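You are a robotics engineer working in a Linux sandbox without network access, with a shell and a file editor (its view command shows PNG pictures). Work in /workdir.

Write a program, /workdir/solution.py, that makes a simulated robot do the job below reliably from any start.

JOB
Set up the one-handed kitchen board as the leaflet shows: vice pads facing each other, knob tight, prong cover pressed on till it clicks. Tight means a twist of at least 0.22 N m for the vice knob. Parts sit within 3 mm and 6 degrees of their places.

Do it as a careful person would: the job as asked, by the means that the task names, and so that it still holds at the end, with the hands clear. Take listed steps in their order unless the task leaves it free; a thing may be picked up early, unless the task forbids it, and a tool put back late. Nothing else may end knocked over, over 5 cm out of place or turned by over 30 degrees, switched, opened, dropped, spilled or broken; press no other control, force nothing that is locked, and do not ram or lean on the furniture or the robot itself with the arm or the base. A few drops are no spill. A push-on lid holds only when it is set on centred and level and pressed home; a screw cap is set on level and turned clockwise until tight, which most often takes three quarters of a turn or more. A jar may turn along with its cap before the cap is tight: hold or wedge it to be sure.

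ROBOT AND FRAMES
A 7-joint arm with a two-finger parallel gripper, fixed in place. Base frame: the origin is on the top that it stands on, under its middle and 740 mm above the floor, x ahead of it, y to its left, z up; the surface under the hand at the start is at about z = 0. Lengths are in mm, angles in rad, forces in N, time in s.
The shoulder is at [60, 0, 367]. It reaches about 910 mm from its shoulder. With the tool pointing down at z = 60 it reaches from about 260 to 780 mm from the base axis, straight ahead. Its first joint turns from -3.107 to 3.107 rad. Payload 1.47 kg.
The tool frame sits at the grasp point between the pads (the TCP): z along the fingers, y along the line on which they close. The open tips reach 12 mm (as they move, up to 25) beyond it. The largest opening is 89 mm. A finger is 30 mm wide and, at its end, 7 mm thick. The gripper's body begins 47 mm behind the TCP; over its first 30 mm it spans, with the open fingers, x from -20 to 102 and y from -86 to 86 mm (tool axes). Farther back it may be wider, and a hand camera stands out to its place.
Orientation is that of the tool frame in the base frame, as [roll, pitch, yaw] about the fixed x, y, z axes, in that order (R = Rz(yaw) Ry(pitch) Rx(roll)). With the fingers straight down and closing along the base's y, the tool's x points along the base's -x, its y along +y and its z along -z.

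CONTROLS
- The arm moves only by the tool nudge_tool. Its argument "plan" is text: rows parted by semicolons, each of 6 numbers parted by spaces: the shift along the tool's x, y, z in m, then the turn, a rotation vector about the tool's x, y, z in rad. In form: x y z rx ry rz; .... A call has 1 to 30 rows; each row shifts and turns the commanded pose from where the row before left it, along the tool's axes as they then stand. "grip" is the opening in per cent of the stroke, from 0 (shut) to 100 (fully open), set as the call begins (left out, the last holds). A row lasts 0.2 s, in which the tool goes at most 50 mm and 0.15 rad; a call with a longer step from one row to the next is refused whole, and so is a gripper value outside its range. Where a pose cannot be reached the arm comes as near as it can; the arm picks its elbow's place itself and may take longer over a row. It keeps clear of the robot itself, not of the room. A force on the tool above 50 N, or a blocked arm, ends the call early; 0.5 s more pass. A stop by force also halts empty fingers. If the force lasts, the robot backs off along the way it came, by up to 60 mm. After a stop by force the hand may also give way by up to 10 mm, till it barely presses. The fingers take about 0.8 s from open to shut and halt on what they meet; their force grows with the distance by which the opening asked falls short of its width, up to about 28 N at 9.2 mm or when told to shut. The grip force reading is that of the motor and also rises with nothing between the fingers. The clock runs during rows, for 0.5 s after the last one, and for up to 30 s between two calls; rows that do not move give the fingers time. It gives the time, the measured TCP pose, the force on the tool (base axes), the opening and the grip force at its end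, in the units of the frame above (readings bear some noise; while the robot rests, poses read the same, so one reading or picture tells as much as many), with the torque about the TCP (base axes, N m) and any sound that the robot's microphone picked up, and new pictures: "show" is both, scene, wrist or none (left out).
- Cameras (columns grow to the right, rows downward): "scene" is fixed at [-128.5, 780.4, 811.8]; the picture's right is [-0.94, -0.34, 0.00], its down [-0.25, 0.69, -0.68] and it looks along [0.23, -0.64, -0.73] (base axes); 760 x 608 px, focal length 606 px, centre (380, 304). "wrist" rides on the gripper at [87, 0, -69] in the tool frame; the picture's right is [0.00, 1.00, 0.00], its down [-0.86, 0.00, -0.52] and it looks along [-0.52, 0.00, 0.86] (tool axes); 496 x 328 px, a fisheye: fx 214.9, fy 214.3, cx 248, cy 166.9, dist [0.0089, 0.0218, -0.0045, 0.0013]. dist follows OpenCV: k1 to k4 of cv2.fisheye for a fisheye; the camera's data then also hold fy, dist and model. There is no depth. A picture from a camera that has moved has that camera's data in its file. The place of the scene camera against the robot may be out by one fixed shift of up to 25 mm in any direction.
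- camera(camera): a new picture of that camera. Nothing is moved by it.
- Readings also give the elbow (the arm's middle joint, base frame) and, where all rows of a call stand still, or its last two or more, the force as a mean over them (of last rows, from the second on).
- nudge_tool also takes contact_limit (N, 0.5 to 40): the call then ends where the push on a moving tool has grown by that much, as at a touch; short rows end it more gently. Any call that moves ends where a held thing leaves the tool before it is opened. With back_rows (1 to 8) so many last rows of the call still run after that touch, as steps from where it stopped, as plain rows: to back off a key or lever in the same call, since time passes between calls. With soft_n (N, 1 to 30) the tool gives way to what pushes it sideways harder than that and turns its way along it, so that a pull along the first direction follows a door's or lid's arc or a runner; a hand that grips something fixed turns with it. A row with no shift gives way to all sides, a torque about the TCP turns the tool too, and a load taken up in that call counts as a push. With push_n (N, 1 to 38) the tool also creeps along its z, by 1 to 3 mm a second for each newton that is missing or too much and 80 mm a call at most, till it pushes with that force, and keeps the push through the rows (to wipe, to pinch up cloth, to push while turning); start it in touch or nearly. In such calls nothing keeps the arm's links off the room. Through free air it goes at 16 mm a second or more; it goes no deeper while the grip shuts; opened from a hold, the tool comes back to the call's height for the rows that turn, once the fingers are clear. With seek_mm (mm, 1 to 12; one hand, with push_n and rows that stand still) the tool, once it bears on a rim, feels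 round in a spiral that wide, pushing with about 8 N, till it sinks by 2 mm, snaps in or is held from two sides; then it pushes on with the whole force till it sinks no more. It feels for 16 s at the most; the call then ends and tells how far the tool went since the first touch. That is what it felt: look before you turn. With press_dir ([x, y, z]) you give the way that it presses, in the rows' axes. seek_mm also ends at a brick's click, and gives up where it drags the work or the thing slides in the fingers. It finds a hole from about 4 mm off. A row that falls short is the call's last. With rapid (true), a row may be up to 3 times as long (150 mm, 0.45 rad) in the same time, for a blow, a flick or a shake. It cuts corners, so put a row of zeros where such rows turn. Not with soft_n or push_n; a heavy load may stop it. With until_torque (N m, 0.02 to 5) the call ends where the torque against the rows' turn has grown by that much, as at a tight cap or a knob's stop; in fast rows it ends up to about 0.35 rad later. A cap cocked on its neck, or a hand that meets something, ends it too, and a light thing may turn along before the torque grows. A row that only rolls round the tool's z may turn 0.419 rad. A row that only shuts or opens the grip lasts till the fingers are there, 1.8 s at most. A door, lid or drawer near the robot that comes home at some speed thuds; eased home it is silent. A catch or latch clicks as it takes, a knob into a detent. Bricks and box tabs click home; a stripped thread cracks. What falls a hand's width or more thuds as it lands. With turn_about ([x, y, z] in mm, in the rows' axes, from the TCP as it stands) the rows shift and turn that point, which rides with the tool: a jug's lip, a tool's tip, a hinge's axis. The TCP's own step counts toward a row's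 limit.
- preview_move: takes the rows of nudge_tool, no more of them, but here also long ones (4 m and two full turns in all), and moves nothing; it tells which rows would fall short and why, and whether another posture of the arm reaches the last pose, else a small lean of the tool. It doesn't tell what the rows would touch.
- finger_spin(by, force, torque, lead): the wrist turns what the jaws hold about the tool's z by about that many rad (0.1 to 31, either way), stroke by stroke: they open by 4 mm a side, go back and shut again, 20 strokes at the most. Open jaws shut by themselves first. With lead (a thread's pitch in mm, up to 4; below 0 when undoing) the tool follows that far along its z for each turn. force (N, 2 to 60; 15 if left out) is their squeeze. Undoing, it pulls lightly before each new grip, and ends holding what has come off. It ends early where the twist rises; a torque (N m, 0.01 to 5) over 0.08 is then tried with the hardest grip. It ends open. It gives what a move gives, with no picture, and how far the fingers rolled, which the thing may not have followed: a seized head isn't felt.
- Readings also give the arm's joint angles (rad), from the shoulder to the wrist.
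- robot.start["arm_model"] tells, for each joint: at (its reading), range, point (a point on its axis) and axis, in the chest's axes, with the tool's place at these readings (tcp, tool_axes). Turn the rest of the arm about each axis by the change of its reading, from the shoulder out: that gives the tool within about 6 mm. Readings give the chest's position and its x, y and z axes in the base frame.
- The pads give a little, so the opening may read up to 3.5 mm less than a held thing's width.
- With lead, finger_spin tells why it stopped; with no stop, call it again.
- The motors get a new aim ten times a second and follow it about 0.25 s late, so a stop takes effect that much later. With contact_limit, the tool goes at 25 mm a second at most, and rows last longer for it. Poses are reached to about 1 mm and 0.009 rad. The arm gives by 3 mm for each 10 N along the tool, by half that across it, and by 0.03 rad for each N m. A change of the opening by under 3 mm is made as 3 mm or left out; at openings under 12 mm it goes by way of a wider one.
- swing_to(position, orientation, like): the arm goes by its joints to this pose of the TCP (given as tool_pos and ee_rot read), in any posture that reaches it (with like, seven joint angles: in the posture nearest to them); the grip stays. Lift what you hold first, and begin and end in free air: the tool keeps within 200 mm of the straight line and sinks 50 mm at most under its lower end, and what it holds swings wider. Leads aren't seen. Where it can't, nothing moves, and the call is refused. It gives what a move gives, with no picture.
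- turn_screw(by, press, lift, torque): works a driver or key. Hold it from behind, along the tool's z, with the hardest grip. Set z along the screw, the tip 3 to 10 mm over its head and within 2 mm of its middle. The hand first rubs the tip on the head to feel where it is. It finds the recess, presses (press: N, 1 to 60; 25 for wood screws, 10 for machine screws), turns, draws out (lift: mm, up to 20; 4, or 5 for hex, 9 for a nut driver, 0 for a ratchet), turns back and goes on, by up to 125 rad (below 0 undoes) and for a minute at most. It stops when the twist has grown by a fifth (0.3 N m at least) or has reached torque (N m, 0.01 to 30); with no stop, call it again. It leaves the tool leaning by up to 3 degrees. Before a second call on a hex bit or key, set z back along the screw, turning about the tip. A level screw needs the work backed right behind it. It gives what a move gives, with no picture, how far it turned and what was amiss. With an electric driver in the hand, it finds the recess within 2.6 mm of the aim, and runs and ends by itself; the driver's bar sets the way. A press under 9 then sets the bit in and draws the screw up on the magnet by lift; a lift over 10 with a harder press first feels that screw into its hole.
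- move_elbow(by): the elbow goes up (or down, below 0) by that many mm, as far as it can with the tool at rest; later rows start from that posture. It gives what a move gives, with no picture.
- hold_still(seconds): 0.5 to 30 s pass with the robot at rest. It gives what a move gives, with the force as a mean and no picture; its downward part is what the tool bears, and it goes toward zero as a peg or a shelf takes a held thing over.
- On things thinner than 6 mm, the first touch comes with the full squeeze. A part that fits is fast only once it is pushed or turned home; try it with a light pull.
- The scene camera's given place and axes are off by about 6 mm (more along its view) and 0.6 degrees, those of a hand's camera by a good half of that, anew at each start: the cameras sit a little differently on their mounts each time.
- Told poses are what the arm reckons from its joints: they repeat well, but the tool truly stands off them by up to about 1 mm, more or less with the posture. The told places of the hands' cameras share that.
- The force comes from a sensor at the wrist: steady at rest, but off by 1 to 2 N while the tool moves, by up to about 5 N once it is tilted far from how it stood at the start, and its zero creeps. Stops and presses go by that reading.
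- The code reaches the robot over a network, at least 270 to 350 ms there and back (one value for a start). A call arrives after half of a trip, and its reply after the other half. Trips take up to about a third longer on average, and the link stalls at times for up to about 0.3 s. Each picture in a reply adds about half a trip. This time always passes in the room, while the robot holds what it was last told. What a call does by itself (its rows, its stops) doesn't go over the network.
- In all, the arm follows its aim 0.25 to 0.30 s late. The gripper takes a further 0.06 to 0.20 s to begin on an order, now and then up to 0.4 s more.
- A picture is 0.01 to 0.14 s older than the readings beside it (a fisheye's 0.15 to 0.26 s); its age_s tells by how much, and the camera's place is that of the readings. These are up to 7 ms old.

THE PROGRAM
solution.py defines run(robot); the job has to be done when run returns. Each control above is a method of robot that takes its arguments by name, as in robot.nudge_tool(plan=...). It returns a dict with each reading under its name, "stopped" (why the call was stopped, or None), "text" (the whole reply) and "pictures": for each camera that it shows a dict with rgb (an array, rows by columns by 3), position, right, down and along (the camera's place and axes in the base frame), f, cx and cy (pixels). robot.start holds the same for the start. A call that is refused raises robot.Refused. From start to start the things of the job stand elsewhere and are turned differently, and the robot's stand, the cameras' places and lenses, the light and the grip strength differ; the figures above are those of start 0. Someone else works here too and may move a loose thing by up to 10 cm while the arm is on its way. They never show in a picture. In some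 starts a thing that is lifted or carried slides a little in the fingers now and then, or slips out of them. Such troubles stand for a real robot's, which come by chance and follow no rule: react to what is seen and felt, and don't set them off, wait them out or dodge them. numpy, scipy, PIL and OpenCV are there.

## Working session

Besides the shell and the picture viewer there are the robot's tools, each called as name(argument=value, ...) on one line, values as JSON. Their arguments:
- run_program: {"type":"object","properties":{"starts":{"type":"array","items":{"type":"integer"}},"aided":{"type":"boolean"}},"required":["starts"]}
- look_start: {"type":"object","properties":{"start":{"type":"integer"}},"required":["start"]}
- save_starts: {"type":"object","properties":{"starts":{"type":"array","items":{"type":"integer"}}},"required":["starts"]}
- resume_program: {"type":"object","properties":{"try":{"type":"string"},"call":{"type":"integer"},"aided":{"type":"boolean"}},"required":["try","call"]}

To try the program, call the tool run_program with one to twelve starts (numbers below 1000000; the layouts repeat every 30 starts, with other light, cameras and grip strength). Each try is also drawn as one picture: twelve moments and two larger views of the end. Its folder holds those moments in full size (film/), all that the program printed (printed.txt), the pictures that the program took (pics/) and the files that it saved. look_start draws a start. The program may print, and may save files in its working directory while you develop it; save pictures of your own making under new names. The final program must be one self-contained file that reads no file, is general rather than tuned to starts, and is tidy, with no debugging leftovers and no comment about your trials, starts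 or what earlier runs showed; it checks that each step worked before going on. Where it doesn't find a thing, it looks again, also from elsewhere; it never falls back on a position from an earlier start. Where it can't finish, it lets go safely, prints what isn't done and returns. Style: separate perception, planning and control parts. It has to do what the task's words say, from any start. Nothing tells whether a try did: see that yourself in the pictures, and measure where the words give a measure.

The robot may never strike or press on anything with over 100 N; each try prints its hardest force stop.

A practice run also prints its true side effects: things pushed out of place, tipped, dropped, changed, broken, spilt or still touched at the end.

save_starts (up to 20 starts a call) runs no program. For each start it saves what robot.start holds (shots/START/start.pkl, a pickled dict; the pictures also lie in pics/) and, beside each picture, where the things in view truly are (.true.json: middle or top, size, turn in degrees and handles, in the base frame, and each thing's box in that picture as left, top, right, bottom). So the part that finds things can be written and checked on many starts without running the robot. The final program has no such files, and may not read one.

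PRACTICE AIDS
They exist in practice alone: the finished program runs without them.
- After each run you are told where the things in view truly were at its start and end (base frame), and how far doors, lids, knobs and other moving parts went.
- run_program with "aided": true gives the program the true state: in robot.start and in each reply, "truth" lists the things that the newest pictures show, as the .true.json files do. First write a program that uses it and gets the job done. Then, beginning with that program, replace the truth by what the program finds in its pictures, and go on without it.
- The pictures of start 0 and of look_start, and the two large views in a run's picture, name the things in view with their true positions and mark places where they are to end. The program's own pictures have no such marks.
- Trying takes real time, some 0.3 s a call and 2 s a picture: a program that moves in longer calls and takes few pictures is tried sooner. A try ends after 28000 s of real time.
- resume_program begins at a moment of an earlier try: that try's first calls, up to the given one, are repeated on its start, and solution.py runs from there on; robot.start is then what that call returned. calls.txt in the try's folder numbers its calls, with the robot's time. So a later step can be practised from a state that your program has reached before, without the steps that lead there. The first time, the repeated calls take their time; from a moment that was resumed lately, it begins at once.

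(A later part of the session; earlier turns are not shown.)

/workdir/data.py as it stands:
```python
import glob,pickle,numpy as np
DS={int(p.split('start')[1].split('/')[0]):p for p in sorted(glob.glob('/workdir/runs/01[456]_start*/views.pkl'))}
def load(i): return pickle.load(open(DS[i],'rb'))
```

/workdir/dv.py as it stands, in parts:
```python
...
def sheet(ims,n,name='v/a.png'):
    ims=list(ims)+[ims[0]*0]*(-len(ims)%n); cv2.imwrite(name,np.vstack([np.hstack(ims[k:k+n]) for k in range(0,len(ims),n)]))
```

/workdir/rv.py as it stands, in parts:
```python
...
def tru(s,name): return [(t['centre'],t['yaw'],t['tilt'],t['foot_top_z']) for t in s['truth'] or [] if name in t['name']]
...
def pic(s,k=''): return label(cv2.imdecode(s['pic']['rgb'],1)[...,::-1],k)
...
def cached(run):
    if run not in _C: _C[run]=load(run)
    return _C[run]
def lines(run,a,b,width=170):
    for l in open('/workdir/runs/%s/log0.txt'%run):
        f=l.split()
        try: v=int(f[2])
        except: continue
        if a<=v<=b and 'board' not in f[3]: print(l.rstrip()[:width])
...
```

```bash
cd /workdir && sed -n 180,400p src/j_job.py; cat src/c_models.py
```

```text
            above, clicked = self.touch_down(tool, step.push, beyond)
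            if above > allowed and attempt:
                unloaded = arm.force
                arm.run([Arm.STILL] * 4, push_n=min(step.push, 12), seek_mm=4, press_dir=(-arm.pose[2, :3]).tolist())
                above = arm.pose[2, 3] - tool[2, 3]
                log('   seek', above, arm.reply['text'][-300:].replace('\n', ' '))  #D
                arm.ease(unloaded)
            self.feel_load()
            if above < allowed:
                return clicked
            if self.unsure and abs(above - drop) < 6:
                # A picture leaves open how far along the line of sight the part has slid; the touch tells.
                sight = unit(self.in_hand[:3, 3] - CAMERA_IN_TOOL)
                self.in_hand = shifted(self.in_hand, sight * (above - drop) / max(-tool[2, :3] @ sight, 0.5))
                self.unsure = False
            arm.line(shifted(arm.pose, (drop + 6 - above) * UP), 3)
            self.feel_load()
        raise Setback('the part does not go in')

    def tighten(self, unloaded, end):
        """Turn on in small steps, at most to an angle of the last joint; gives the largest twist borne at rest."""
        twist = self.arm.moment[2] - unloaded
        for _ in range(12):
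            if twist > TIGHT + 0.12 or self.arm.joints[6] > end:
                break
            self.arm.roll(0.03)
            twist = max(twist, self.arm.moment[2] - unloaded)
            log('   stroke on', round(self.arm.moment[2] - unloaded, 3), self.arm.joints[6])  #D
        return twist

    def screw_down(self, step):
        """Turn the held knob clockwise, stroke by stroke; True once it has borne more than the twist asked for."""
        arm, world = self.arm, self.world
        origin, zero, unloaded = arm.pose, arm.joints[6], arm.moment[2]
        travel = origin[2, 3] - (world.board @ step.seat @ inverse(self.in_hand))[2, 3]
        back, forward = roll_range(arm.joints, working_cloud(self.width)[0], world.solids(slab=False))
        log('   rolls', back, forward, arm.joints, arm.moment)  #D
        turned = 0.0
        for _ in range(int(60 / (forward - back)) + 2 if forward - back > 0.5 else 0):
            start = arm.joints[6]
            stopped = not arm.roll(zero + forward - start, 0.1, THREAD_PITCH, until_torque=TIGHT + 0.03)
            twist = self.tighten(unloaded, zero + forward) if stopped else 0.0
            turned += arm.joints[6] - start
            log('   stroke', round(turned, 1), round(twist, 3), arm.force, arm.pose[:3, 3] - origin[:3, 3], round(travel, 1))  #D
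            if twist > TIGHT + (0.12 if arm.joints[6] > zero + forward else 0.05):
                return True
            arm.grip(self.width + PLAY)
            arm.roll(zero + back - arm.joints[6])
            depth = min(THREAD_PITCH * turned / (2 * PI), travel)
            arm.settle(origin @ frame((0, 0, depth), about(UP, back)), 0.3)
            unloaded = arm.moment[2]
            arm.grip(0)
            self.feel_load()
        return False

    def press_home(self, thing, step):
        """Press on a part's top with the shut fingers."""
        plan = choose_hold([presses(thing.kind)], [self.planner.where_it_lies(thing)])
        if plan is None:
            raise Setback('the top of the %s is out of reach' % thing.kind.name)
        tool = plan.poses[0] @ plan.hold
        self.arm.grip(0)
        self.fly_over(tool, plan.postures[0])
        self.descend(tool)
        self.touch_down(tool, step.push + 8, PRESS_GAP + 3 + thing.pose[2, 3] - (self.world.board @ step.seat)[2, 3])
        self.rise()

    def inspect(self, thing, step, views):
        """Whether the views show a part right home in its seat; the known world takes over what they show."""
        self.follow_board(views)
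        seen, miss = self.world.misfit(thing, step, views)
        log('inspect', thing.kind.name, 'q%.2f a%.2f' % (seen.quality, seen.agreement), miss)  #D
        aside, proud, turn = np.linalg.norm(miss[:2]), miss[2], np.linalg.norm(miss[3:])
        home = seen.belief > 0.9 and aside < 2.4 and proud < 1.5 and turn < 0.07
        thing.pose, thing.seat = seen.pose, inverse(self.world.board) @ seen.pose if home else None
        thing.quality, thing.agreement, thing.pixels = seen.quality, seen.agreement, seen.pixels
        return home

    def secure(self, thing, step, fast):
        """Look at a part that was set in, and press on it if it stands proud or is not fast. True once it is home."""
        for pressed in (False, True):
            views = self.look_at(thing.middle, 1, without=[thing], views=[self.view()])
            if self.inspect(thing, step, views) and (fast or pressed):
                return True
            thing.seat = None
            may_press = step.kind not in (KNOB, SLIDING_JAW, HOLDER) and self.world.sits_in(thing, step)
            if pressed or not may_press or thing.belief < 0.9:
                return False
            self.press_home(thing, step)

    def verify(self, index, views=()):
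        """Whether a fitted part is still in its seat; if it is not, its step counts as not done."""
        thing, step = self.done[index], STEPS[index]
        near = nearest_views(views, thing.middle, 3, self.world.occluders([thing]))
        if self.world.shut_in(step) or near and self.inspect(thing, step, near):
            return True
        if not self.inspect(thing, step, self.look_at(thing.middle, 3, without=[thing])):
            del self.done[index]
        return index in self.done

    # ---- the steps

    def free_up(self, thing, index):
        """Drag a part that cannot be gripped into the open; failing that, slide the board away from it."""
        drag = self.planner.dragging(thing)
        if drag is not None:
            self.drag_out(thing, *drag)
        elif not self.make_room(index, 22):
            raise Setback('no way was found to take the %s' % thing.kind.name)

    def fetch(self, thing, index, views):
        """Take up a step's part so that it can be fitted; False where it only got to a better place on the way."""
        step = STEPS[index]
        if step.kind is KNOB and np.linalg.norm((thing.pose - self.world.board @ step.seat)[:2, 3]) < 4:
            # A knob that sits on its stud is screwed on from there.
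            plan = choose_hold(grips(KNOB), [self.planner.where_it_lies(thing, step.lean)])
            if plan is not None:
                self.arm.grip(plan.width + PLAY)
                self.take_hold(thing, plan, views)
                return True
        plan, direct = self.plan(thing, step)
        if plan is None:
            self.free_up(thing, index)
            return False
        self.take_hold(thing, plan, views)
        self.rise()
        if not direct:
            self.lay_down(plan.poses[-1])
        return direct

    def attempt(self, index):
        """One go at a step; gives the part if it ends in its seat."""
        step = STEPS[index]
        if step.kind in GUARDS:
            self.make_room(index)
        thing, views = self.locate(step.kind)
        if step.kind is not KNOB and self.world.sits_in(thing, step):
            if self.secure(thing, step, step.kind is not COVER):
                return thing
            thing, views = self.locate(step.kind)
        # A go that went wrong may have disturbed the part underneath.
        if self.attempts[index] > 1 and step.needs is not None and not self.verify(STEP_OF[step.needs]):
            return None
        if not self.fetch(thing, index, views):
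            return None
        on_stud = step.kind is KNOB and (self.arm.pose @ self.in_hand)[2, 3] < BOARD_TOP + STUD_HEIGHT + 1
        clicked = not on_stud and self.insert(step)
        fast = self.screw_down(step) if step.kind is KNOB else clicked or step.kind is not COVER
        thing = self.let_go()
        return thing if self.secure(thing, step, fast) else None

    def next_step(self):
        """The first step that is still to do and can be done, or None."""
        fitted = [thing.kind for thing in self.done.values()]
        for index, step in enumerate(STEPS):
            ready = step.needs in fitted + [None] and step.under not in fitted
            if index not in self.done and ready and self.attempts[index] < self.ATTEMPTS:
                return index
        return None

    def perform(self, index):
        log('==== step', STEPS[index].kind.name)  #D
        self.attempts[index] += 1
        try:
            thing = self.attempt(index)
        except (Setback, ValueError, self.arm.robot.Refused) as setback:
            log('SETBACK', setback, __import__('traceback').format_exc() if isinstance(setback, ValueError) else '')  #D
            self.troubles[index] = str(setback)
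            self.free_hand()
            return
        if thing is not None:
            self.done[index] = thing
            self.planner.vetoes.clear()

    def check(self):
        """Look over the whole board once more."""
        log('==== check')  #D
        self.arm.grip(FULL_OPENING)
        ends = carry(self.world.board, np.outer((-90, 90), EX))
        views = [view for end in ends for view in self.look_at(end, 2, 230)]
        for index in list(self.done):
            self.verify(index, views)

    def work(self):
        self.survey()
        for _ in range(4):
            while self.next_step() is not None:
                self.perform(self.next_step())
            try:
                self.check()
            except Setback:
                log('SETBACK in check', __import__('sys').exc_info()[1])  #D
                continue
            if self.next_step() is None:
                return

    def finish(self):
        """Leave the hand empty and clear of the board, and tell how things stand."""
        self.free_hand()
        self.arm.line(shifted(self.arm.pose, max(0, 220 - self.arm.pose[2, 3]) * UP))
        for index, step in enumerate(STEPS):
            if index not in self.done:
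                print('Not done: %s (%s).' % (step.kind.name, self.troubles.get(index, 'it is not in its place')))
        if len(self.done) == len(STEPS):
            print('The board is set up.')


def run(robot):
    job = Job(robot)
    watch(job)  #D
    try:
        job.work()
    except (Setback, ValueError, robot.Refused) as trouble:
        print('Stopped: %s.' % trouble)
    job.finish()
# =============================================================================
# Models of the board, its parts and their surroundings
# =============================================================================

def sphere_directions(n):
    z, angle = spread(1.0, 2.0 / n), np.arange(n) * PI * (3 - np.sqrt(5))
    return np.stack([np.sqrt(1 - z * z) * np.cos(angle), np.sqrt(1 - z * z) * np.sin(angle), z], 1)


class Shape:
    """Solids together with the patches of their surface that show from each direction."""

    DIRECTIONS = sphere_directions(300)

    def __init__(self, solids, step):
        self.solids = solids
        parts = [s.patches(step * (0.6 if s.colour == 'steel' else 1)) for s in solids]
        points, normals, areas = (np.concatenate(column) for column in zip(*parts))
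        colours = np.concatenate([[s.colour] * len(p[0]) for s, p in zip(solids, parts)])
        facing = np.maximum(self.DIRECTIONS @ normals.T, 0)
        rays = np.broadcast_to(self.DIRECTIONS[:, None], facing.shape + (3,))
        lifted, opaque = points + 0.05 * normals, [s for s in solids if s.colour != 'air']
        shown = areas * facing * (first_hit(opaque, lifted, rays)[1] < 0) * (clearance(opaque, lifted) > 0)
        keep = shown.any(0) & (colours != 'air')
        self.points, self.colours, self.shown = points[keep], colours[keep], shown[:, keep]
        self.centre = np.average(points, 0, areas * (colours != 'air'))
        self.radius = np.linalg.norm(points - self.centre, axis=1).max()
        self.cloud = np.concatenate([s.cloud(max(step, 10)) for s in solids])

    def reach(self, directions):
        return np.max([s.reach(directions) for s in self.solids], 0)


class Kind(Shape):
    """A kind of part. Its z points up once it is fitted, and z = 0 is the face it then rests on.

    rests: directions that point up when it lies still, the likeliest first.
    turns: how many turns about its z look alike.
    grips: the solid that the fingers may take, and the axis along which they close on it.
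    """

    def __init__(self, name, solids, step, rests, turns, grips):
        super().__init__(solids, step)
        self.name, self.colour, self.grips = name, solids[0].colour, grips
        self.rests = [unit(up) for up in rests]
        self.round = turns > 2
        self.alike = frame(axes=about(UP, np.arange(turns) * 2 * PI / turns))

    def headings(self, up, step):
        """The headings that make a difference while it lies with a direction up."""
        return np.zeros(1) if self.round and abs(up[2]) > 0.99 else spread(PI, step)

    def resting(self, up, places, headings):
        """Poses in which it lies with its middle over the places (n, 3), which are on its support."""
        axes = about(UP, headings) @ swing_onto(up, UP)
        return frame(places + self.reach(-up) * UP - (axes @ self.centre) * (1, 1, 0), axes)

    def middle(self, pose):
        return pose[..., :3, :3] @ self.centre + pose[..., :3, 3]


def pins(spacing):
    return [cylinder(7, (-13, 0), 'steel', (side * spacing / 2, 0)) for side in (-1, 1)]


def guard(name, length, spacing, grips):
    body = box((-length / 2, length / 2), (-6, 6), (0, 20), 'red', 1.5)
    return Kind(name, [body] + pins(spacing), 5, [UP, EY, -UP, EX], 2, grips)


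LONG_GUARD = guard('long bread guard', 120, 84, [(0, 1), (0, 2)])
SHORT_GUARD = guard('short bread guard', 80, 52, [(0, 1), (0, 0), (0, 2)])
GUARDS = (SHORT_GUARD, LONG_GUARD)
HOLDER = Kind('prong holder', [cylinder(40, (0, 27), 'green', fillet=1), cylinder(26, (27, 45), 'air')],
              5, [UP, EX, -UP], 24, [(0, 1)])
COVER = Kind('prong cover', [cylinder(47.6, (0, 36.7), 'yellow', fillet=0.7)], 6, [UP, EX, -UP], 24, [(0, 1)])
FIXED_JAW = Kind('fixed vice jaw', [box((-38, 38), (-8, 8), (0, 34), 'orange', 1.5),
                                    box((-35, 35), (8, 11), (3, 32), 'black')] + pins(52),
                 5, [EY, -EY, UP, -UP, EX, -EX], 1, [(0, 0), (0, 2)])
SLIDING_JAW = Kind('sliding vice jaw', [box((-50.3, 33.7), (-17, 17), (0, 12), 'orange', 0.5),
                                        box((33.7, 47.5), (-38, 38), (0, 34), 'orange', 1.5),
                                        box((47.5, 50.5), (-35, 35), (3, 32), 'black'),
                                        box((-39, 19), (-4.5, 4.5), (-0.02, 12.02), 'hole')],
                   6, [UP, -EX, (0.26, 0, -1), (0.25, 1, 0), (0.25, -1, 0)], 1, [(0, 1), (1, 1), (0, 2)])
KNOB = Kind('vice knob', [cylinder(35.3, (13, 26.9), 'black'), cylinder(23.6, (0, 13), 'black'),
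                          cylinder(35.3, (26.9, 27), 'sheen'), cylinder(8.5, (-0.02, 0), 'bore')],
            4, [UP, EX, -UP], 24, [(0, 1)])
PEG = Kind('jar peg', [cylinder(22, (0, 35.5), 'blue'), cylinder(14.6, (35.5, 40), 'blue'),
                       cylinder(9, (-14, 0), 'steel')], 4, [UP, EX, -UP], 24, [(0, 1)])
LARGE_BLOCK, SMALL_BLOCK = (Kind('parts block', [box((-75, 75), (-half, half), (0, 20), 'wood')], 14, [UP], 2, [])
                            for half in (70, 25))
# Two parts have the same outline either way up; this is the end, along z, with the prongs or the opening.
MARKED_END = {HOLDER: 1, COVER: -1}
KIT = {LARGE_BLOCK: 1, SMALL_BLOCK: 1, LONG_GUARD: 1, SHORT_GUARD: 1, HOLDER: 1, COVER: 1, FIXED_JAW: 1,
       SLIDING_JAW: 1, PEG: 3, KNOB: 1}

# The board's frame lies in the middle of its top; x runs from the guards to the vice, y towards the vice side.
BOARD_TOP, BOARD_WIDTH = 28.0, 220.0
PEG_HOLES = [(47, -86.8), (47, -7.2), (116, -47)]
PIN_HOLES = [(-127, -94), (-43, -94), (-155, -71), (-155, -19), (150, 86), (150, 34)]
POCKET, STUD, STUD_HEIGHT = (-95, 55), (20, 60), 23.0
POCKET_HOLLOW = cylinder(47, (-18, 0.5), at=POCKET)
BOARD_SLAB = box((-170, 170), (-110, 110), (-16.5, 0), 'white')
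BOARD_MARKS = ([BOARD_SLAB] + [cylinder(7.8, (0, 0.02), 'hole', at) for at in PIN_HOLES]
               + [cylinder(9.8, (0, 0.02), 'hole', at) for at in PEG_HOLES] + [cylinder(41, (0, 0.02), 'hole', POCKET)])
BOARD_BODY = [box((-170, 170), (-110, 110), (-BOARD_TOP, 0)), cylinder(8, (0, STUD_HEIGHT), at=STUD),
              cylinder(8, (0, 11), at=(46.5, 60))]


def bordered(half_x, half_y, width, step):
    """A white sheet with a dark band round it."""
    x, y, z = half_x + width, half_y + width, (-0.1, 0)
    bands = [((-x, x), (half_y, y)), ((-x, x), (-y, -half_y)), ((half_x, x), (-half_y, half_y)),
             ((-x, -half_x), (-half_y, half_y))]
    return Shape([box((-half_x, half_x), (-half_y, half_y), z, 'white')] + [box(*b, z, 'dim') for b in bands], step)


BOARD_OUTLINE = bordered(170, 110, 36, 20)

# The leaflet's frame lies in the middle of its lower edge, with y pointing away from the reader.
LEAFLET_SLOPE = frame(axes=about(EX, PI / 2 - 0.47))
LEAFLET_BODY = placed([box((-210, 210), (0, 297), (-60, 0))], LEAFLET_SLOPE) + [box((-210, 210), (90, 200), (0, 175))]
LEAFLET_OUTLINE = Shape(placed([box((-210, 210), (0, 30), (-0.1, 0), 'white')]
                               + [box(side * np.array(x), (30, 150), (-0.1, 0), colour) for side in (-1, 1)
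                                  for x, colour in (((180, 210), 'white'), ((210, 240), 'dim'))], LEAFLET_SLOPE)
                        + [box((-210, 210), (-25, 0), (0, 0.1), 'dim')], 12)

TABLE = box((-2000, 2000), (-2000, 2000), (-200, 0))
# In the board's frame: the part of the table on which the kit lies, and the wall behind it.
WORK_AREA = box((-590, 590), (-340, 360), (-100, 100))
WALL = box((-3000, 3000), (375, 600), (-100, 2000))


# The leaflet's steps. seat: the part's pose on the board; entry: how far above it the part first meets anything;
# push: the force that takes it home; lean: how far the hand may lean meanwhile; needs: what has to be there first;
# under: what shuts it in later on.
Step = namedtuple('Step', 'kind seat entry push lean needs under', defaults=(12, 1.1, None, None))
STEPS = [Step(SHORT_GUARD, frame((-155, -45, 0), about(UP, PI / 2)), 13),
         Step(LONG_GUARD, frame((-85, -94, 0)), 13),
         Step(HOLDER, frame((*POCKET, -12)), 12, under=COVER),
         Step(COVER, frame((*POCKET, 1)), 33, push=23, lean=0.3, needs=HOLDER),
         Step(FIXED_JAW, frame((150, 60, 0), about(UP, PI / 2)), 13),
         Step(SLIDING_JAW, frame((43.5, 60, 0)), STUD_HEIGHT, under=KNOB),
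         Step(KNOB, frame((*STUD, 12)), STUD_HEIGHT - 12, push=5, lean=0.1, needs=SLIDING_JAW)]
STEPS += [Step(PEG, frame((*hole, 0)), 14) for hole in PEG_HOLES]
STEP_OF = {step.kind: index for index, step in enumerate(STEPS)}
THREAD_PITCH, TIGHT = 1.25, 0.22
```

```bash
cd /workdir && cat > q.py <<'EOF'
from rv import *
lines('034_start11',78,112,200)
EOF
OMP_NUM_THREADS=1 python q.py; cat dv.py | head -60; grep -h "admit vice knob" runs/0{29,3*}_start*/log0.txt | awk '{for(i=1;i<=NF;i++) if($i ~ /^q0/) print $i, $(i+1)}' | sort | uniq -c | head -60
```

```text
 337   704  78    in hand a0.57
 344   714  79    in hand a0.56
 348   719  79    lined up [ 0.577  0.33  26.092  0.002  0.004 -0.002]
 350   728  79    cut: stopped in row 7: the force on the tool changed by as much as was aske [299.8 -42.6  51.8] [ 1.1 -1.7  1.1]
 350   728  79    touch [ 0.277  0.93  -0.308  0.006 -0.004 -0.003] [0.  0.  2.5] False
 356   738  81 inspect sliding vice jaw q0.76 a0.46 [-0.259 -0.067  0.873  0.007 -0.007  0.009]
 356   738  81 ==== step vice knob
 368   761  84 admit vice knob [ 387.9 -150.1   18. ] [-0.  0.  1.] q0.59 a0.65 p4194
 369   765  84 plan True c3.0 w35 [ 388 -150   37] tilt0 [299  21  77] tilt0
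 374   772  85    pre-grasp q0.69 a0.66 [ 0.683  0.07  -0.052 -0.     0.    -0.   ]
 380   784  85    gripped 36.0 25.0 [ 0.231 -0.482  0.312  0.002 -0.004 -0.001] [ 0.58 -1.52  0.24]
 382   790  85 TESTDROP vice knob [ 375. -123.    0.] 25
 383   791  85    HEARD heard: thud
 384   793  85 LOST vice knob 0.0 [ 375.  -123.4  121.6]
 384   793  85 SETBACK the part slipped out
 384   793  85 ==== step vice knob
 385   795  85 search [ 375. -123.    0.] ['vice knob']
 389   802  87 admit vice knob [139.5 121.5  45.7] [ 1.  0. -0.] q0.28 a0.64 p470
 397   820  90 admit vice knob [139.3 109.   45.3] [ 1.  0. -0.] q0.20 a0.66 p3132
 405   845  93 inspect sliding vice jaw q0.77 a0.53 [-1.686 -0.28   0.531  0.004 -0.006  0.005]
 405   845  93 shove 0 0.0 (np.float64(8.221913301757931), 0)
 405   845  93 shove 14 2.0 (np.float64(5.773748231086325), 14)
 405   845  93 shove 22 2.5 (np.float64(5.74179608037543), 22)
 405   845  93 shove 28 3.0 (np.float64(5.74179608037543), 22)
 405   845  93 shove 34 3.4 (np.float64(5.533239303866528), 34)
 405   845  93 shove 40 3.8 (np.float64(5.533239303866528), 34)
 405   845  93 SETBACK no way was found to take the vice knob
 405   845  93 ==== step vice knob
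 412   862  96 admit vice knob [139.6  87.5  45.5] [ 1.  0. -0.] q0.24 a0.67 p3190
 420   886  99 inspect sliding vice jaw q0.79 a0.56 [-1.733 -0.31   0.471  0.001 -0.011  0.005]
 420   886  99 shove 0 0.0 (np.float64(8.247464833866221), 0)
 420   886  99 shove 14 2.0 (np.float64(5.791492308869939), 14)
 420   886  99 shove 22 2.5 (np.float64(5.741407662261787), 22)
 420   886  99 shove 28 3.0 (np.float64(5.741407662261787), 22)
 420   886  99 shove 34 3.4 (np.float64(5.544877203269758), 34)
 420   886  99 shove 40 3.8 (np.float64(5.544877203269758), 34)
 420   886  99 SETBACK no way was found to take the vice knob
 420   886  99 ==== step vice knob
 430   908 102 admit vice knob [138.7  86.3  45.3] [ 1.  0. -0.] q0.25 a0.68 p3091
 438   932 105 inspect sliding vice jaw q0.80 a0.55 [-1.67  -0.297  0.467  0.002 -0.009  0.005]
 438   932 105 shove 0 0.0 (np.float64(8.229760339448141), 0)
 438   932 105 shove 14 2.0 (np.float64(5.7897875103238245), 14)
 438   932 105 shove 22 2.5 (np.float64(5.740610514733767), 22)
 438   932 105 shove 28 3.0 (np.float64(5.740610514733767), 22)
 438   932 105 shove 34 3.4 (np.float64(5.740610514733767), 22)
 438   932 105 shove 40 3.8 (np.float64(5.740610514733767), 22)
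 438   932 105 shove 46 4.2 (np.float64(5.740610514733767), 22)
 438   932 105 SETBACK no way was found to take the vice knob
 438   932 105 ==== step vice knob
 446   952 108 admit vice knob [139.5  78.5  45.3] [ 1. -0.  0.] q0.20 a0.67 p3785
 453   976 111 inspect sliding vice jaw q0.84 a0.52 [-1.02  -0.468  0.293  0.006 -0.002  0.003]
 453   976 111 shove 0 0.0 (np.float64(8.286938610053985), 0)
 453   976 111 shove 14 2.0 (np.float64(5.784825455326336), 14)
 453   976 111 shove 22 2.5 (np.float64(5.742423933355511), 22)
 453   976 111 shove 28 3.0 (np.float64(5.742423933355511), 22)
 453   976 111 shove 34 3.4 (np.float64(5.542547101779471), 34)
 453   976 111 shove 40 3.8 (np.float64(5.542547101779471), 34)
 453   976 111 SETBACK no way was found to take the vice knob
 453   976 111 ==== step vice knob
import glob,time,sys
def log(*a,level=0): print(*a)
for f in sorted(glob.glob('/workdir/src/*.py')): exec(compile(open(f).read(),f,'exec'))
from data import *
from util import L
np.set_printoptions(suppress=True,precision=3,linewidth=200)
def mkview(r,cal): return View(r['pictures']['wrist'],frame(r['tool_pos'],Rotation.from_euler('xyz',r['ee_rot']).as_matrix()),min(r['grip_width'],88.7),cal)
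def tboard(T):
    B=[t for t in T if 'board' in t['name']][0]; return frame((*B['centre'][:2],28),about(UP,np.radians(B['yaw'])))
def draw(view,items,s=3,crop=None,occ=(),reach=2,wire=()):
    im=np.clip(view.rgb[...,::-1]*255,0,255).astype(np.uint8); im=cv2.resize(im,None,fx=s,fy=s,interpolation=cv2.INTER_CUBIC)
    for solids in items:
        e=Edges(solids,view,occ,reach)
        for p,w,m in zip(view.project(e.points),e.weights,e.misses):
            cv2.circle(im,tuple(((p+.5)*s-.5).round().astype(int).tolist()),1,(0,255,0) if w>.3 and abs(m)<.6 else (255,0,255) if w>.3 else (255,255,0),-1)
    for so in wire:
        for p in view.project(so.edges(2/view.scale(so.pose[:3,3]),view.eye)[0]): cv2.circle(im,tuple(((p+.5)*s-.5).round().astype(int).tolist()),0,(0,255,255),-1)
    if crop is not None:
        c=((view.project(np.array(crop[0],float))+.5)*s).astype(int); h=crop[1]
        im=cv2.copyMakeBorder(im,h,h,h,h,0); c=np.clip(c,0,[496*s,328*s]); im=im[c[1]:c[1]+2*h,c[0]:c[0]+2*h]
    return im
def sheet(ims,n,name='v/a.png'):
    ims=list(ims)+[ims[0]*0]*(-len(ims)%n); cv2.imwrite(name,np.vstack([np.hstack(ims[k:k+n]) for k in range(0,len(ims),n)]))
      1 q0.20 a0.66
      2 q0.20 a0.67
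      1 q0.21 a0.67
      1 q0.21 a0.68
      1 q0.22 a0.68
      1 q0.23 a0.65
      2 q0.23 a0.66
      1 q0.23 a0.68
      2 q0.24 a0.67
      1 q0.24 a0.69
      1 q0.25 a0.61
      1 q0.25 a0.67
      3 q0.25 a0.68
      1 q0.26 a0.63
      1 q0.26 a0.66
      4 q0.26 a0.68
      1 q0.27 a0.61
      1 q0.28 a0.57
      1 q0.28 a0.60
      1 q0.28 a0.63
      1 q0.28 a0.64
      1 q0.29 a0.58
      2 q0.29 a0.62
      1 q0.30 a0.63
      3 q0.31 a0.60
      1 q0.31 a0.64
      1 q0.32 a0.63
      1 q0.33 a0.52
      1 q0.33 a0.57
      1 q0.33 a0.60
      1 q0.36 a0.57
      3 q0.36 a0.59
      1 q0.37 a0.57
      2 q0.37 a0.59
      1 q0.37 a0.60
      1 q0.38 a0.58
      3 q0.38 a0.59
      1 q0.39 a0.57
      1 q0.40 a0.58
      2 q0.41 a0.57
      1 q0.41 a0.59
      1 q0.42 a0.54
      1 q0.44 a0.63
      1 q0.45 a0.56
      1 q0.46 a0.59
      1 q0.47 a0.66
      1 q0.54 a0.56
      1 q0.56 a0.65
      1 q0.57 a0.66
      1 q0.58 a0.48
      1 q0.59 a0.65
      1 q0.62 a0.69
      1 q0.65 a0.67
      1 q0.66 a0.67
      1 q0.66 a0.68
      1 q0.69 a0.66
      1 q0.70 a0.60
      1 q0.70 a0.66
      1 q0.73 a0.63
      1 q0.74 a0.66
```

```bash
cd /workdir && cat src/f_motion.py | head -70; cat dev_drop2.py; cat dev_log.py
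```

```text
# =============================================================================
# Planning: postures and paths
# =============================================================================

# The hand travels above the layer in which things may stand, and goes into it only straight down.
LAYER = box((-2000, 2000), (-2000, 2000), (-200, 60))
HOVER = 84.0
UNKNOWN_ROOM = box((-2000, 2000), (-2000, 2000), (-200, 275))
FOREARM_BALLS = np.array([(0, 0, 0, 90), (-60, 0, 50, 75), (-77, 0, 130, 60), (-77, 0, 210, 55), (-77, 0, 280, 60)])
ELBOW_TO_POLE = 125.0
WRIST_BALLS = np.array([(0, 0, 0, 62), (-76, 0, 0, 52), (-76, 0, 60, 50)])


def arm_clearance(q, obstacles):
    """Least distance of the arm's links from the obstacles and from its own stand."""
    elbow, wrist, _ = link_frames(q)
    centres = np.concatenate([carry(elbow, FOREARM_BALLS[:, :3]), carry(wrist, WRIST_BALLS[:, :3])], -2)
    radii = np.r_[FOREARM_BALLS[:, 3], WRIST_BALLS[:, 3]]
    gaps = clearance(obstacles + STAND + [TABLE], centres, 140) - radii
    return np.minimum(gaps.min(-1), POLE.distance(centres[..., 0, :]) - ELBOW_TO_POLE)


def posture_cost(q, obstacles):
    """Low for an upright arm that is far from its joint limits; infinite for one that cannot be used."""
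    cost = np.full(q.shape[:-1], np.inf)
    slack = np.minimum(q - JOINT_LOW, JOINT_HIGH - q)
    usable = (slack.min(-1) > 0.04) & (q[..., 3] > 0.5) & (q[..., 1] < 1.6) & (q[..., 5] > -1.35) & (q[..., 5] < 2.3)
    if usable.any():
        q, slack = q[usable], slack[usable]
        elbow, wrist, _ = link_frames(q)
        gap = arm_clearance(q, obstacles)
        value = (4 * elbow[:, 2, 1] ** 2 + 0.3 * q[:, 2] ** 2 + 0.12 * np.abs(q[:, 4]) ** 3
                 + 12 * (np.maximum(0.35 - slack, 0) ** 2).sum(-1) + 6 * np.maximum(0.85 - q[:, 3], 0) ** 2
                 + (np.maximum(25 - gap, 0) / 25) ** 2)
        cost[usable] = np.where((gap > 0) & (elbow[:, 2, 3] > np.minimum(wrist[:, 2, 3], 450)), value, np.inf)
    return cost


def best_postures(tools, obstacles, near=None, pull=1.0):
    """The cheapest posture and its cost for each tool pose, drawn towards the postures near."""
    last = np.tile(np.linspace(-2.95, 2.95, 40), (len(tools), 1))
    rows = np.arange(len(tools))
    for width in (0.15, 0.03, None):
        q = solve_arm(tools, last)
        cost = posture_cost(q, obstacles)
        if near is not None:
            cost = cost + pull * np.nan_to_num(((q - np.asarray(near)[..., None, :]) ** 2).sum(-1))
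        pick = cost.argmin(1)
        if width is None:
            return q[rows, pick], cost[rows, pick]
        last = last[rows, pick % last.shape[1], None] + np.linspace(-width, width, 7)


def between(a, b, step):
    """Postures from a (left out) to b, no joint moving by more than its step."""
    n = max(1, int(np.ceil((np.abs(b - a) / step).max())))
    return a + np.outer(np.arange(1, n + 1) / n, b - a)


def plan_path(start, goal, cloud, obstacles, margin=22.0):
    """Postures that lead the hand (cloud, in the tool frame) clear of everything, or None."""
    solids = obstacles + STAND + [TABLE]

    def gaps(q):
        tools = tool_pose(q)
        hand = clearance(solids, carry(tools, cloud), margin + 1).min(-1)
        return np.minimum(hand, arm_clearance(q, obstacles) + 10), tools[:, :3, 3]

    end_gaps, ends = gaps(np.array([start, goal]))



_dropped = []
_insert = Job.insert
def _drop_first(self, step):
    key = [k for k, s in enumerate(STEPS) if s is step][0]
    if _dropped.count(key) >= DROPS.get(key, 0):
        return _insert(self, step)
    _dropped.append(key)
    w, arm = self.world, self.arm
    rng = np.random.default_rng(int(abs(w.board[0, 3] * 977 + w.board[1, 3] * 131)) + key + 17 * len(_dropped))
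    here, seat = (arm.pose @ self.in_hand)[:3, 3], (w.board @ step.seat)[:3, 3]
    on_board = rng.random() < 0.35
    for n in range(400):
        place = (here + rng.uniform(0.2, 1.0) * (seat - here) + rng.normal(size=3) * 25) * (1, 1, 0)
        gap = min(clearance(w.solids(), place + 10 * UP), clearance(STAND, place + 80 * UP))
        if not (w.support(place) > 25 if on_board and n < 200 else -5 < gap < 25):
            continue
        axes = about(UP, rng.uniform(-1, 1)) @ arm.pose[:3, :3]
        tool = frame(place + 40 * UP - axes @ self.held.kind.middle(self.in_hand), axes)
        tool = hover_pose(tool, self.cloud, self.obstacles)
        q, cost = best_postures(tool[None], self.obstacles, arm.joints, 0.1)
        if np.isfinite(cost[0]) and clearance(self.obstacles + STAND, carry(tool, self.cloud)).min() > 13:
            self.travel(q[0])
            log('TESTDROP', self.held.kind.name, place.round(), round(float(gap)))
            arm.grip(self.width + 12)
            arm.grip(0)
            self.feel_load()
    return _insert(self, step)
Job.insert = _drop_first

def _work(self):
    self.survey()
    for index in DROPS:
        while index not in self.done and self.attempts[index] < CAP:
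            self.perform(index)
Job.work = _work


# ---- development aids
import time as _time, pickle as _pickle
np.set_printoptions(suppress=True, precision=3, linewidth=250)
_JOB = [None]
_SHOTS = []
def log(*a, level=0):
    t = _JOB[0].arm.reply['t'] if _JOB[0] else 0
    n = _JOB[0].calls[0] if _JOB[0] else 0
    print('%4d %5.0f %3d' % (n, t, len(_SHOTS)), *a, file=open('log%d.txt' % level, 'a'))
def show(pl):
    if pl is None: return 'NONE'
    return 'c%.1f w%.0f ' % (pl.cost, pl.width) + ' '.join('%s tilt%.0f' % ((P @ pl.hold)[:3, 3].round().astype(int), np.degrees(np.arccos(np.clip(-(P @ pl.hold)[2, 2], -1, 1)))) for P in pl.poses)
def watch(job):
    _JOB[0] = job; job.calls = [0]
    take = job.arm.take
    def counted(reply):
        take(reply); job.calls[0] += 1
        if 'heard' in reply['text']: log('   HEARD', reply['text'][reply['text'].index('heard'):][:80].replace('\n', ' '))
    job.arm.take = counted
    view = job.view
    def saved():
        v = view(); r = job.arm.reply; w = job.world; pic = dict(v.data); pic['rgb'] = cv2.imencode('.png', pic['rgb'])[1]
        state = dict(pic=pic, tool=job.arm.pose, opening=job.arm.opening, joints=job.arm.joints, cal=vars(w.calibration).copy(), board=w.board, leaflet=w.leaflet, truth=r.get('truth'),
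                     things=[(list(KIT).index(t.kind), t.pose, t.seat) for t in w.things], held=None if job.held is None else (list(KIT).index(job.held.kind), job.in_hand, job.width))
        _pickle.dump(state, open('views.pkl', 'ab')); _SHOTS.append(0)
        return v
    job.view = saved
    fin = job.finish
    def finish():
        fin(); log('END cpu %.0f' % _time.process_time(), job.world.board[:3, 3] if job.world.board is not None else '')
    job.finish = finish
```

```bash
cd /workdir && for d in runs/029_start* runs/03[0-4]_start*; do grep -H "admit vice knob" $d/log0.txt | sed 's#runs/##; s#/log0.txt##' | awk '{print}' | head -5; done | cut -c1-120 | head -90; cat dev_drop.py | head -5
```

```text
029_start30:  48    86  19 admit vice knob [ 367.2 -193.6   18.3] [ 0. -0.  1.] q0.57 a0.66 p970
029_start30: 400   804  82 admit vice knob [ 367.4 -193.9   17.9] [-0.  0.  1.] q0.69 a0.66 p4350
029_start31:  48    86  19 admit vice knob [ 253.5 -367.4   18.6] [ 0. -0.  1.] q0.81 a0.67 p718
029_start31: 366   730  75 admit vice knob [ 252.8 -367.3   18.4] [ 0. -0.  1.] q0.88 a0.68 p4694
029_start32:  50    90  19 admit vice knob [ 434.3 -554.    18.5] [ 0. -0.  1.] q0.85 a0.67 p750
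029_start32: 401   846  88 admit vice knob [ 434.1 -553.4   18.5] [ 0. -0.  1.] q0.91 a0.68 p4353
029_start33:  51    90  19 admit vice knob [ 277.4 -261.1   18.3] [ 0. -0.  1.] q0.77 a0.64 p734
029_start33: 388   778  82 admit vice knob [ 276.5 -261.2   18.3] [ 0. -0.  1.] q0.86 a0.68 p4535
029_start34:  47    90  19 admit vice knob [ 179.2 -467.7   18.5] [ 0. -0.  1.] q0.82 a0.66 p822
029_start34: 376   795  78 admit vice knob [ 178.4 -467.    18.4] [ 0. -0.  1.] q0.80 a0.68 p4828
029_start35:  47    88  19 admit vice knob [ 153.1 -283.4   18.7] [-0. -0.  1.] q0.92 a0.68 p972
029_start35: 351   748  76 admit vice knob [ 153.6 -282.    18.6] [-0. -0.  1.] q0.90 a0.68 p4465
029_start36:  50    91  19 admit vice knob [-130.5 -239.5   18.5] [-0. -0.  1.] q0.88 a0.66 p790
029_start36: 353   748  76 admit vice knob [-130.5 -239.4   18.5] [-0. -0.  1.] q0.85 a0.68 p4485
029_start37:  50    94  19 admit vice knob [ 303.2 -210.9   18.3] [ 0. -0.  1.] q0.89 a0.65 p1743
029_start37: 332   688  73 admit vice knob [ 302.6 -211.1   17.8] [ 0. -0.  1.] q0.89 a0.61 p4162
029_start38:  51    89  19 admit vice knob [ 342.2 -256.9   18.5] [ 0. -0.  1.] q0.80 a0.65 p768
029_start38: 330   678  72 admit vice knob [ 341.7 -257.1   18.6] [ 0. -0.  1.] q0.90 a0.67 p4513
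029_start39:  48    89  19 admit vice knob [ 268.9 -279.5   18.6] [ 0. -0.  1.] q0.83 a0.64 p679
029_start39: 349   729  73 admit vice knob [ 268.9 -279.4   18.5] [ 0. -0.  1.] q0.86 a0.68 p4637
029_start40:  46    82  19 admit vice knob [ 199.6 -375.    18.5] [-0. -0.  1.] q0.83 a0.66 p780
029_start40: 567  1347 131 admit vice knob [ 199.5 -374.2   17.9] [ 0. -0.  1.] q0.90 a0.67 p4653
029_start41:  48    87  19 admit vice knob [ 389.4 -149.5   18.4] [ 0. -0.  1.] q0.79 a0.68 p2034
029_start41: 359   745  75 admit vice knob [ 389.  -150.2   18.3] [ 0. -0.  1.] q0.66 a0.67 p4445
029_start41: 384   794  79 admit vice knob [ 376.7 -217.8   18.2] [ 0. -0.  1.] q0.87 a0.67 p5192
029_start41: 393   816  82 admit vice knob [ 376.5 -217.6   18.3] [ 0. -0.  1.] q0.89 a0.68 p4479
030_start40:  51   296  19 admit vice knob [ 199.5 -375.3   18.5] [-0. -0.  1.] q0.83 a0.66 p778
030_start40: 611  1568 124 admit vice knob [ 199.4 -374.2   18. ] [ 0. -0.  1.] q0.91 a0.68 p4619
031_start40:  49   292  19 admit vice knob [ 199.5 -375.4   18.6] [-0. -0.  1.] q0.84 a0.66 p779
033_start0:  49    88  19 admit vice knob [ 367.3 -193.9   18.4] [ 0. -0.  1.] q0.86 a0.67 p885
033_start0: 802  1681 187 admit vice knob [ 367.8 -195.6   18.2] [0. 0. 1.] q0.82 a0.68 p4433
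033_start0: 838  1762 196 admit vice knob [ 382.3 -114.4   18.4] [0. 0. 1.] q0.58 a0.48 p549
033_start0: 852  1787 199 admit vice knob [ 383.1 -113.5   18.3] [-0.  0.  1.] q0.62 a0.69 p4207
033_start10:  50    87  19 admit vice knob [ 200.  -374.3   18.2] [ 0. -0.  1.] q0.81 a0.66 p772
033_start10:2871  6040 492 admit vice knob [ 199.1 -374.4   18. ] [ 0. -0.  1.] q0.90 a0.67 p4520
033_start10:2895  6090 495 admit vice knob [300.3  -1.8  46.3] [-0. -0.  1.] q0.47 a0.66 p1067
033_start10:2903  6107 498 admit vice knob [300.3  -3.8  46.3] [-0.  0.  1.] q0.37 a0.59 p4521
033_start10:2927  6155 505 admit vice knob [281.2   2.3  35.7] [ 0.  0. -1.] q0.96 a0.67 p4070
033_start11:  51    94  19 admit vice knob [ 387.7 -148.9   18.3] [0. 0. 1.] q0.66 a0.68 p1795
033_start11:1123  2372 237 admit vice knob [ 388.3 -150.1   18.3] [0. 0. 1.] q0.56 a0.65 p4222
033_start11:1144  2412 240 admit vice knob [ 382.1 -100.8    8.5] [ 0. -0. -1.] q0.30 a0.63 p1244
033_start11:1154  2433 243 admit vice knob [ 382.5 -104.5   18.3] [0. 0. 1.] q0.21 a0.67 p4571
033_start11:1184  2497 250 admit vice knob [ 383.  -108.    18.4] [0. 0. 1.] q0.25 a0.68 p4028
033_start2: 110   213  41 admit vice knob [ 433.8 -552.3   18.5] [0. 0. 1.] q0.80 a0.68 p1041
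033_start2:2524  5059 633 admit vice knob [ 433.2 -552.9   17.9] [ 0. -0.  1.] q0.87 a0.68 p4903
033_start2:2549  5111 636 admit vice knob [ 422.4 -388.9   28.5] [-0.82 -0.23  0.52] q0.26 a0.68 p1035
033_start2:2563  5144 641 admit vice knob [ 422.4 -375.6   18.3] [ 0. -0.  1.] q0.31 a0.64 p1432
033_start2:2574  5168 644 admit vice knob [ 424.1 -369.3    8.4] [ 0. -0. -1.] q0.45 a0.56 p4324
033_start5:  49    90  19 admit vice knob [ 154.8 -282.    18.5] [ 0. -0.  1.] q0.93 a0.67 p986
033_start5:2520  5635 420 admit vice knob [ 154.3 -281.2   18.6] [-0. -0.  1.] q0.80 a0.63 p4151
033_start5:2540  5677 423 admit vice knob [ 276.5 -191.6   18.4] [ 0. -0.  1.] q0.28 a0.57 p1440
033_start5:2549  5695 426 admit vice knob [ 276.6 -192.1   18.2] [0. 0. 1.] q0.29 a0.62 p4130
033_start5:2577  5753 433 admit vice knob [ 261.1 -173.2    8.7] [-0. -0. -1.] q0.88 a0.62 p3847
033_start6:  47    84  19 admit vice knob [-130.6 -240.1   18.7] [-0. -0.  1.] q0.87 a0.66 p776
033_start6: 773  1572 153 admit vice knob [-130.4 -239.6   18.6] [-0. -0.  1.] q0.85 a0.68 p4603
033_start6: 795  1616 156 admit vice knob [ -33.1 -221.4   29.5] [ 0.  0. -1.] q0.78 a0.18 p1358
033_start6: 804  1635 159 admit vice knob [ -33.1 -221.5   29.1] [ 0. -0. -1.] q0.89 a0.44 p4721
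033_start6: 822  1669 165 admit vice knob [ -33.  -221.5   29.2] [ 0. -0. -1.] q0.80 a0.48 p4746
034_start10:  48    85  19 admit vice knob [ 199.9 -374.3   17.9] [ 0. -0.  1.] q0.80 a0.66 p766
034_start10: 404   826  91 admit vice knob [ 199.2 -374.3   17.9] [ 0. -0.  1.] q0.91 a0.67 p4487
034_start10: 429   886  96 admit vice knob [ 253.1 -138.5   17.5] [ 1.  0. -0.] q0.44 a0.63 p858
034_start10: 439   914  99 admit vice knob [ 249.9 -148.5   17.5] [1. 0. 0.] q0.31 a0.60 p3932
034_start10: 466   984 105 admit vice knob [ 267.9 -157.9   17.5] [ 1.  0. -0.] q0.46 a0.59 p3786
034_start11:  49    89  19 admit vice knob [ 387.4 -148.9   17.9] [0. 0. 1.] q0.65 a0.67 p1800
034_start11: 368   761  84 admit vice knob [ 387.9 -150.1   18. ] [-0.  0.  1.] q0.59 a0.65 p4194
034_start11: 389   802  87 admit vice knob [139.5 121.5  45.7] [ 1.  0. -0.] q0.28 a0.64 p470
034_start11: 397   820  90 admit vice knob [139.3 109.   45.3] [ 1.  0. -0.] q0.20 a0.66 p3132
034_start11: 412   862  96 admit vice knob [139.6  87.5  45.5] [ 1.  0. -0.] q0.24 a0.67 p3190
034_start2:  77   143  30 admit vice knob [ 433.7 -552.7   18.2] [-0. -0.  1.] q0.83 a0.68 p908
034_start2: 503  1049 120 admit vice knob [ 433.2 -553.1   18.1] [ 0. -0.  1.] q0.84 a0.68 p4862
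034_start2: 524  1093 123 admit vice knob [ 345.7 -587.2    9. ] [-0. -0. -1.] q0.94 a0.66 p1426
034_start2: 532  1115 126 admit vice knob [ 345.4 -587.3    8.8] [-0.  0. -1.] q0.93 a0.63 p5143
034_start2: 578  1209 135 admit vice knob [508.7 161.3  17.9] [ 1. -0. -0.] q0.70 a0.66 p4315
034_start5:  48    89  19 admit vice knob [ 154.9 -281.9   18.2] [-0. -0.  1.] q0.89 a0.67 p918
034_start5: 481  1010 107 admit vice knob [ 154.4 -281.3   18.5] [ 0. -0.  1.] q0.92 a0.68 p4157
034_start5: 506  1060 110 admit vice knob [ 266.4 -224.7   17.7] [ 1. -0. -0.] q0.70 a0.60 p1109
034_start5: 516  1088 113 admit vice knob [ 266.2 -224.5   18.1] [ 1. -0.  0.] q0.73 a0.63 p3530
034_start5: 556  1180 122 admit vice knob [394.  293.2  18.4] [ 0. -0.  1.] q0.94 a0.61 p4121


_dropped = set()
_insert = Job.insert
def _drop_first(self, step):grep: runs/032_start40/log0.txt: No such file or directory
```

```bash
cd /workdir && cat > q.py <<'EOF'
from rv import *
V=cached('034_start11')
ims=[pic(V[k],k) for k in (86,87,88,89,90,91)]
sheet(ims,3)
for k in (86,87,88,89,90): print(k,tru(V[k],'knob'))
EOF
OMP_NUM_THREADS=1 python q.py; grep -n "STAND\b" src/*.py | head -20; sed -n 1,60p src/b_robot.py
```

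```text
86 [([382.0, -51.0, 14.0], -134.0, 180, [0.0, 27.0])]
87 [([382.0, -51.0, 14.0], -134.0, 180, [0.0, 27.0])]
88 [([382.0, -51.0, 14.0], -134.0, 180, [0.0, 27.0])]
89 [([382.0, -51.0, 14.0], -134.0, 180, [0.0, 27.0])]
90 [([382.0, -51.0, 14.0], -134.0, 180, [0.0, 27.0])]
src/b_robot.py:20:STAND = [PLATE, COLUMN, POLE, cylinder(240, (0, 70)), cylinder(110, (100, 112), at=(-100, 170))]
src/d_vision.py:91:        solids = [s.grown(slack) for s in self.hand + STAND + list(occluders)]
src/e_world.py:211:        places = places[clearance(known + STAND + [pocket], places, 20) > 12]
src/f_motion.py:19:    gaps = clearance(obstacles + STAND + [TABLE], centres, 140) - radii
src/f_motion.py:62:    solids = obstacles + STAND + [TABLE]
src/f_motion.py:99:    gaps = clearance(obstacles + STAND, carry(poses, cloud), 14).min(-1)
src/f_motion.py:108:        gaps = clearance(obstacles + STAND, carry(tool_pose(q + np.outer(rolls, np.eye(7)[6])), cloud), 12).min(-1)
src/f_motion.py:145:    return q[np.isfinite(cost) & (clearance(obstacles + STAND, carry(tools, cloud)).min(-1) > 20)]
src/f_motion.py:159:    hidden = first_hit(occluders + STAND, eyes[:, None], unit(lines))[0] < np.linalg.norm(lines, axis=-1) - 25
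src/f_motion.py:162:    gaps = clearance(obstacles + STAND + [LAYER], carry(tools[usable], cloud), 30).min(-1)
src/g_grasps.py:134:            gap = np.minimum(clearance(self.obstacles, points, 9), clearance(STAND, points, 12) - 3).min(-1)
src/g_grasps.py:195:        return clearance(self.world.solids([thing]) + STAND, thing.middle * (1, 1, 0) + 45 * UP, 100)
src/g_grasps.py:200:        return clearance(STAND + self.world.backdrop(), points, 1).min() < 0
src/g_grasps.py:218:        room = clearance(self.world.solids([thing]) + STAND, places + 18 * UP, 150)
src/g_grasps.py:301:        walls = [solid for solid in world.solids([thing]) + STAND if solid.reach(UP) > thing.lowest + 3]
src/g_grasps.py:329:            gap = gaps(shifted(poses, -PRESS_GAP * UP), solids + STAND + [TABLE])
src/g_grasps.py:357:                   if clearance(STAND, (board @ STEPS[index].seat)[:3, 3] + 55 * UP) < 60]
src/i_worker.py:232:        cost -= 0.1 * clearance(self.obstacles + STAND, carry(tools, hand_cloud(FULL_OPENING))).min(-1, initial=60)
src/j_job.py:45:        places = [place for place in carry(world.board, grid) if clearance(STAND, place + 70 * UP) > 0]
# =============================================================================
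# Model of the robot
# =============================================================================

SHOULDER = np.array([60.0, 0.0, 367.0])
UPPER_ARM = np.array([52.5, 0.0, 293.0])
FOREARM = np.array([-77.5, 0.0, 342.5])
WRIST_OFFSET, HAND_LENGTH = 76.0, 247.0
JOINT_LOW = np.array([-3.054, -2.025, -3.054, -0.052, -3.054, -1.658, -3.054])
JOINT_HIGH = np.array([3.054, 2.059, 3.054, 3.159, 3.054, 3.107, 3.054])
TOOL_FLIP = np.diag([-1.0, -1.0, 1.0])
FULL_OPENING = 88.7
PAD_HALF_WIDTH = 15.0
CAMERA_IN_TOOL = np.array([87.0, 0.0, -69.0])
POINTING_DOWN = np.diag([1.0, -1.0, -1.0])

PLATE = box((-140, 140), (-140, 210), (70, 100))
COLUMN = cylinder(126, (100, 425), at=(60, 0))
POLE = cylinder(70, (100, 1500), at=(-100, 170))
STAND = [PLATE, COLUMN, POLE, cylinder(240, (0, 70)), cylinder(110, (100, 112), at=(-100, 170))]


def tip_depth(opening):
    """How far the finger tips reach beyond the TCP."""
    return np.sqrt(55.0 ** 2 - (opening / 2 - 9) ** 2) - 30.0


def finger_solids(opening):
    tip, y = tip_depth(opening), opening / 2
    heights, thickness = (0, 20, 36, 46, 52, 57, 75), (7.5, 12, 17, 23, 33, 44)
    return [box((-PAD_HALF_WIDTH, PAD_HALF_WIDTH), (side * y, side * (y + thick)), (tip - high, tip - low))
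            for side in (-1, 1) for low, high, thick in zip(heights, heights[1:], thickness)]


def hand_solids(opening):
    """The gripper with its fingers and its camera, in the tool frame."""
    knuckles = max(53.0, opening / 2 + 42)
    return finger_solids(opening) + [
        box((-20, 20), (-knuckles, knuckles), (-90, -47)),
        box((-38, 38), (-60, 60), (-160, -80)),
        box((-65, -38), (-30, 30), (-180, -105)),
        Solid(frame((93, 0, -79), about(EY, -0.544)), (14, 14, 14)),
        box((38, 108), (-12, 12), (-175, -95)),
        cylinder(96, (-HAND_LENGTH, -160))]


@functools.cache
def hand_cloud(opening):
    """Points on the hand's surface, closer together on the fingers."""
    solids = hand_solids(opening)
    points = np.concatenate([s.cloud(np.clip(6 - 0.12 * s.pose[2, 3], 6, 30)) for s in solids])
    return points[clearance(solids, points, 1) > -0.1]


def link_frames(q):
    """Elbow, wrist and tool frames for joint angles (..., 7)."""
    q = np.asarray(q, float)
    upper = about(UP, q[..., 0]) @ about(EY, q[..., 1]) @ about(UP, q[..., 2])
    elbow = frame(SHOULDER + upper @ UPPER_ARM, upper @ about(EY, q[..., 3]))
    wrist = elbow @ frame(FOREARM, about(UP, q[..., 4]) @ about(EY, q[..., 5]))
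```

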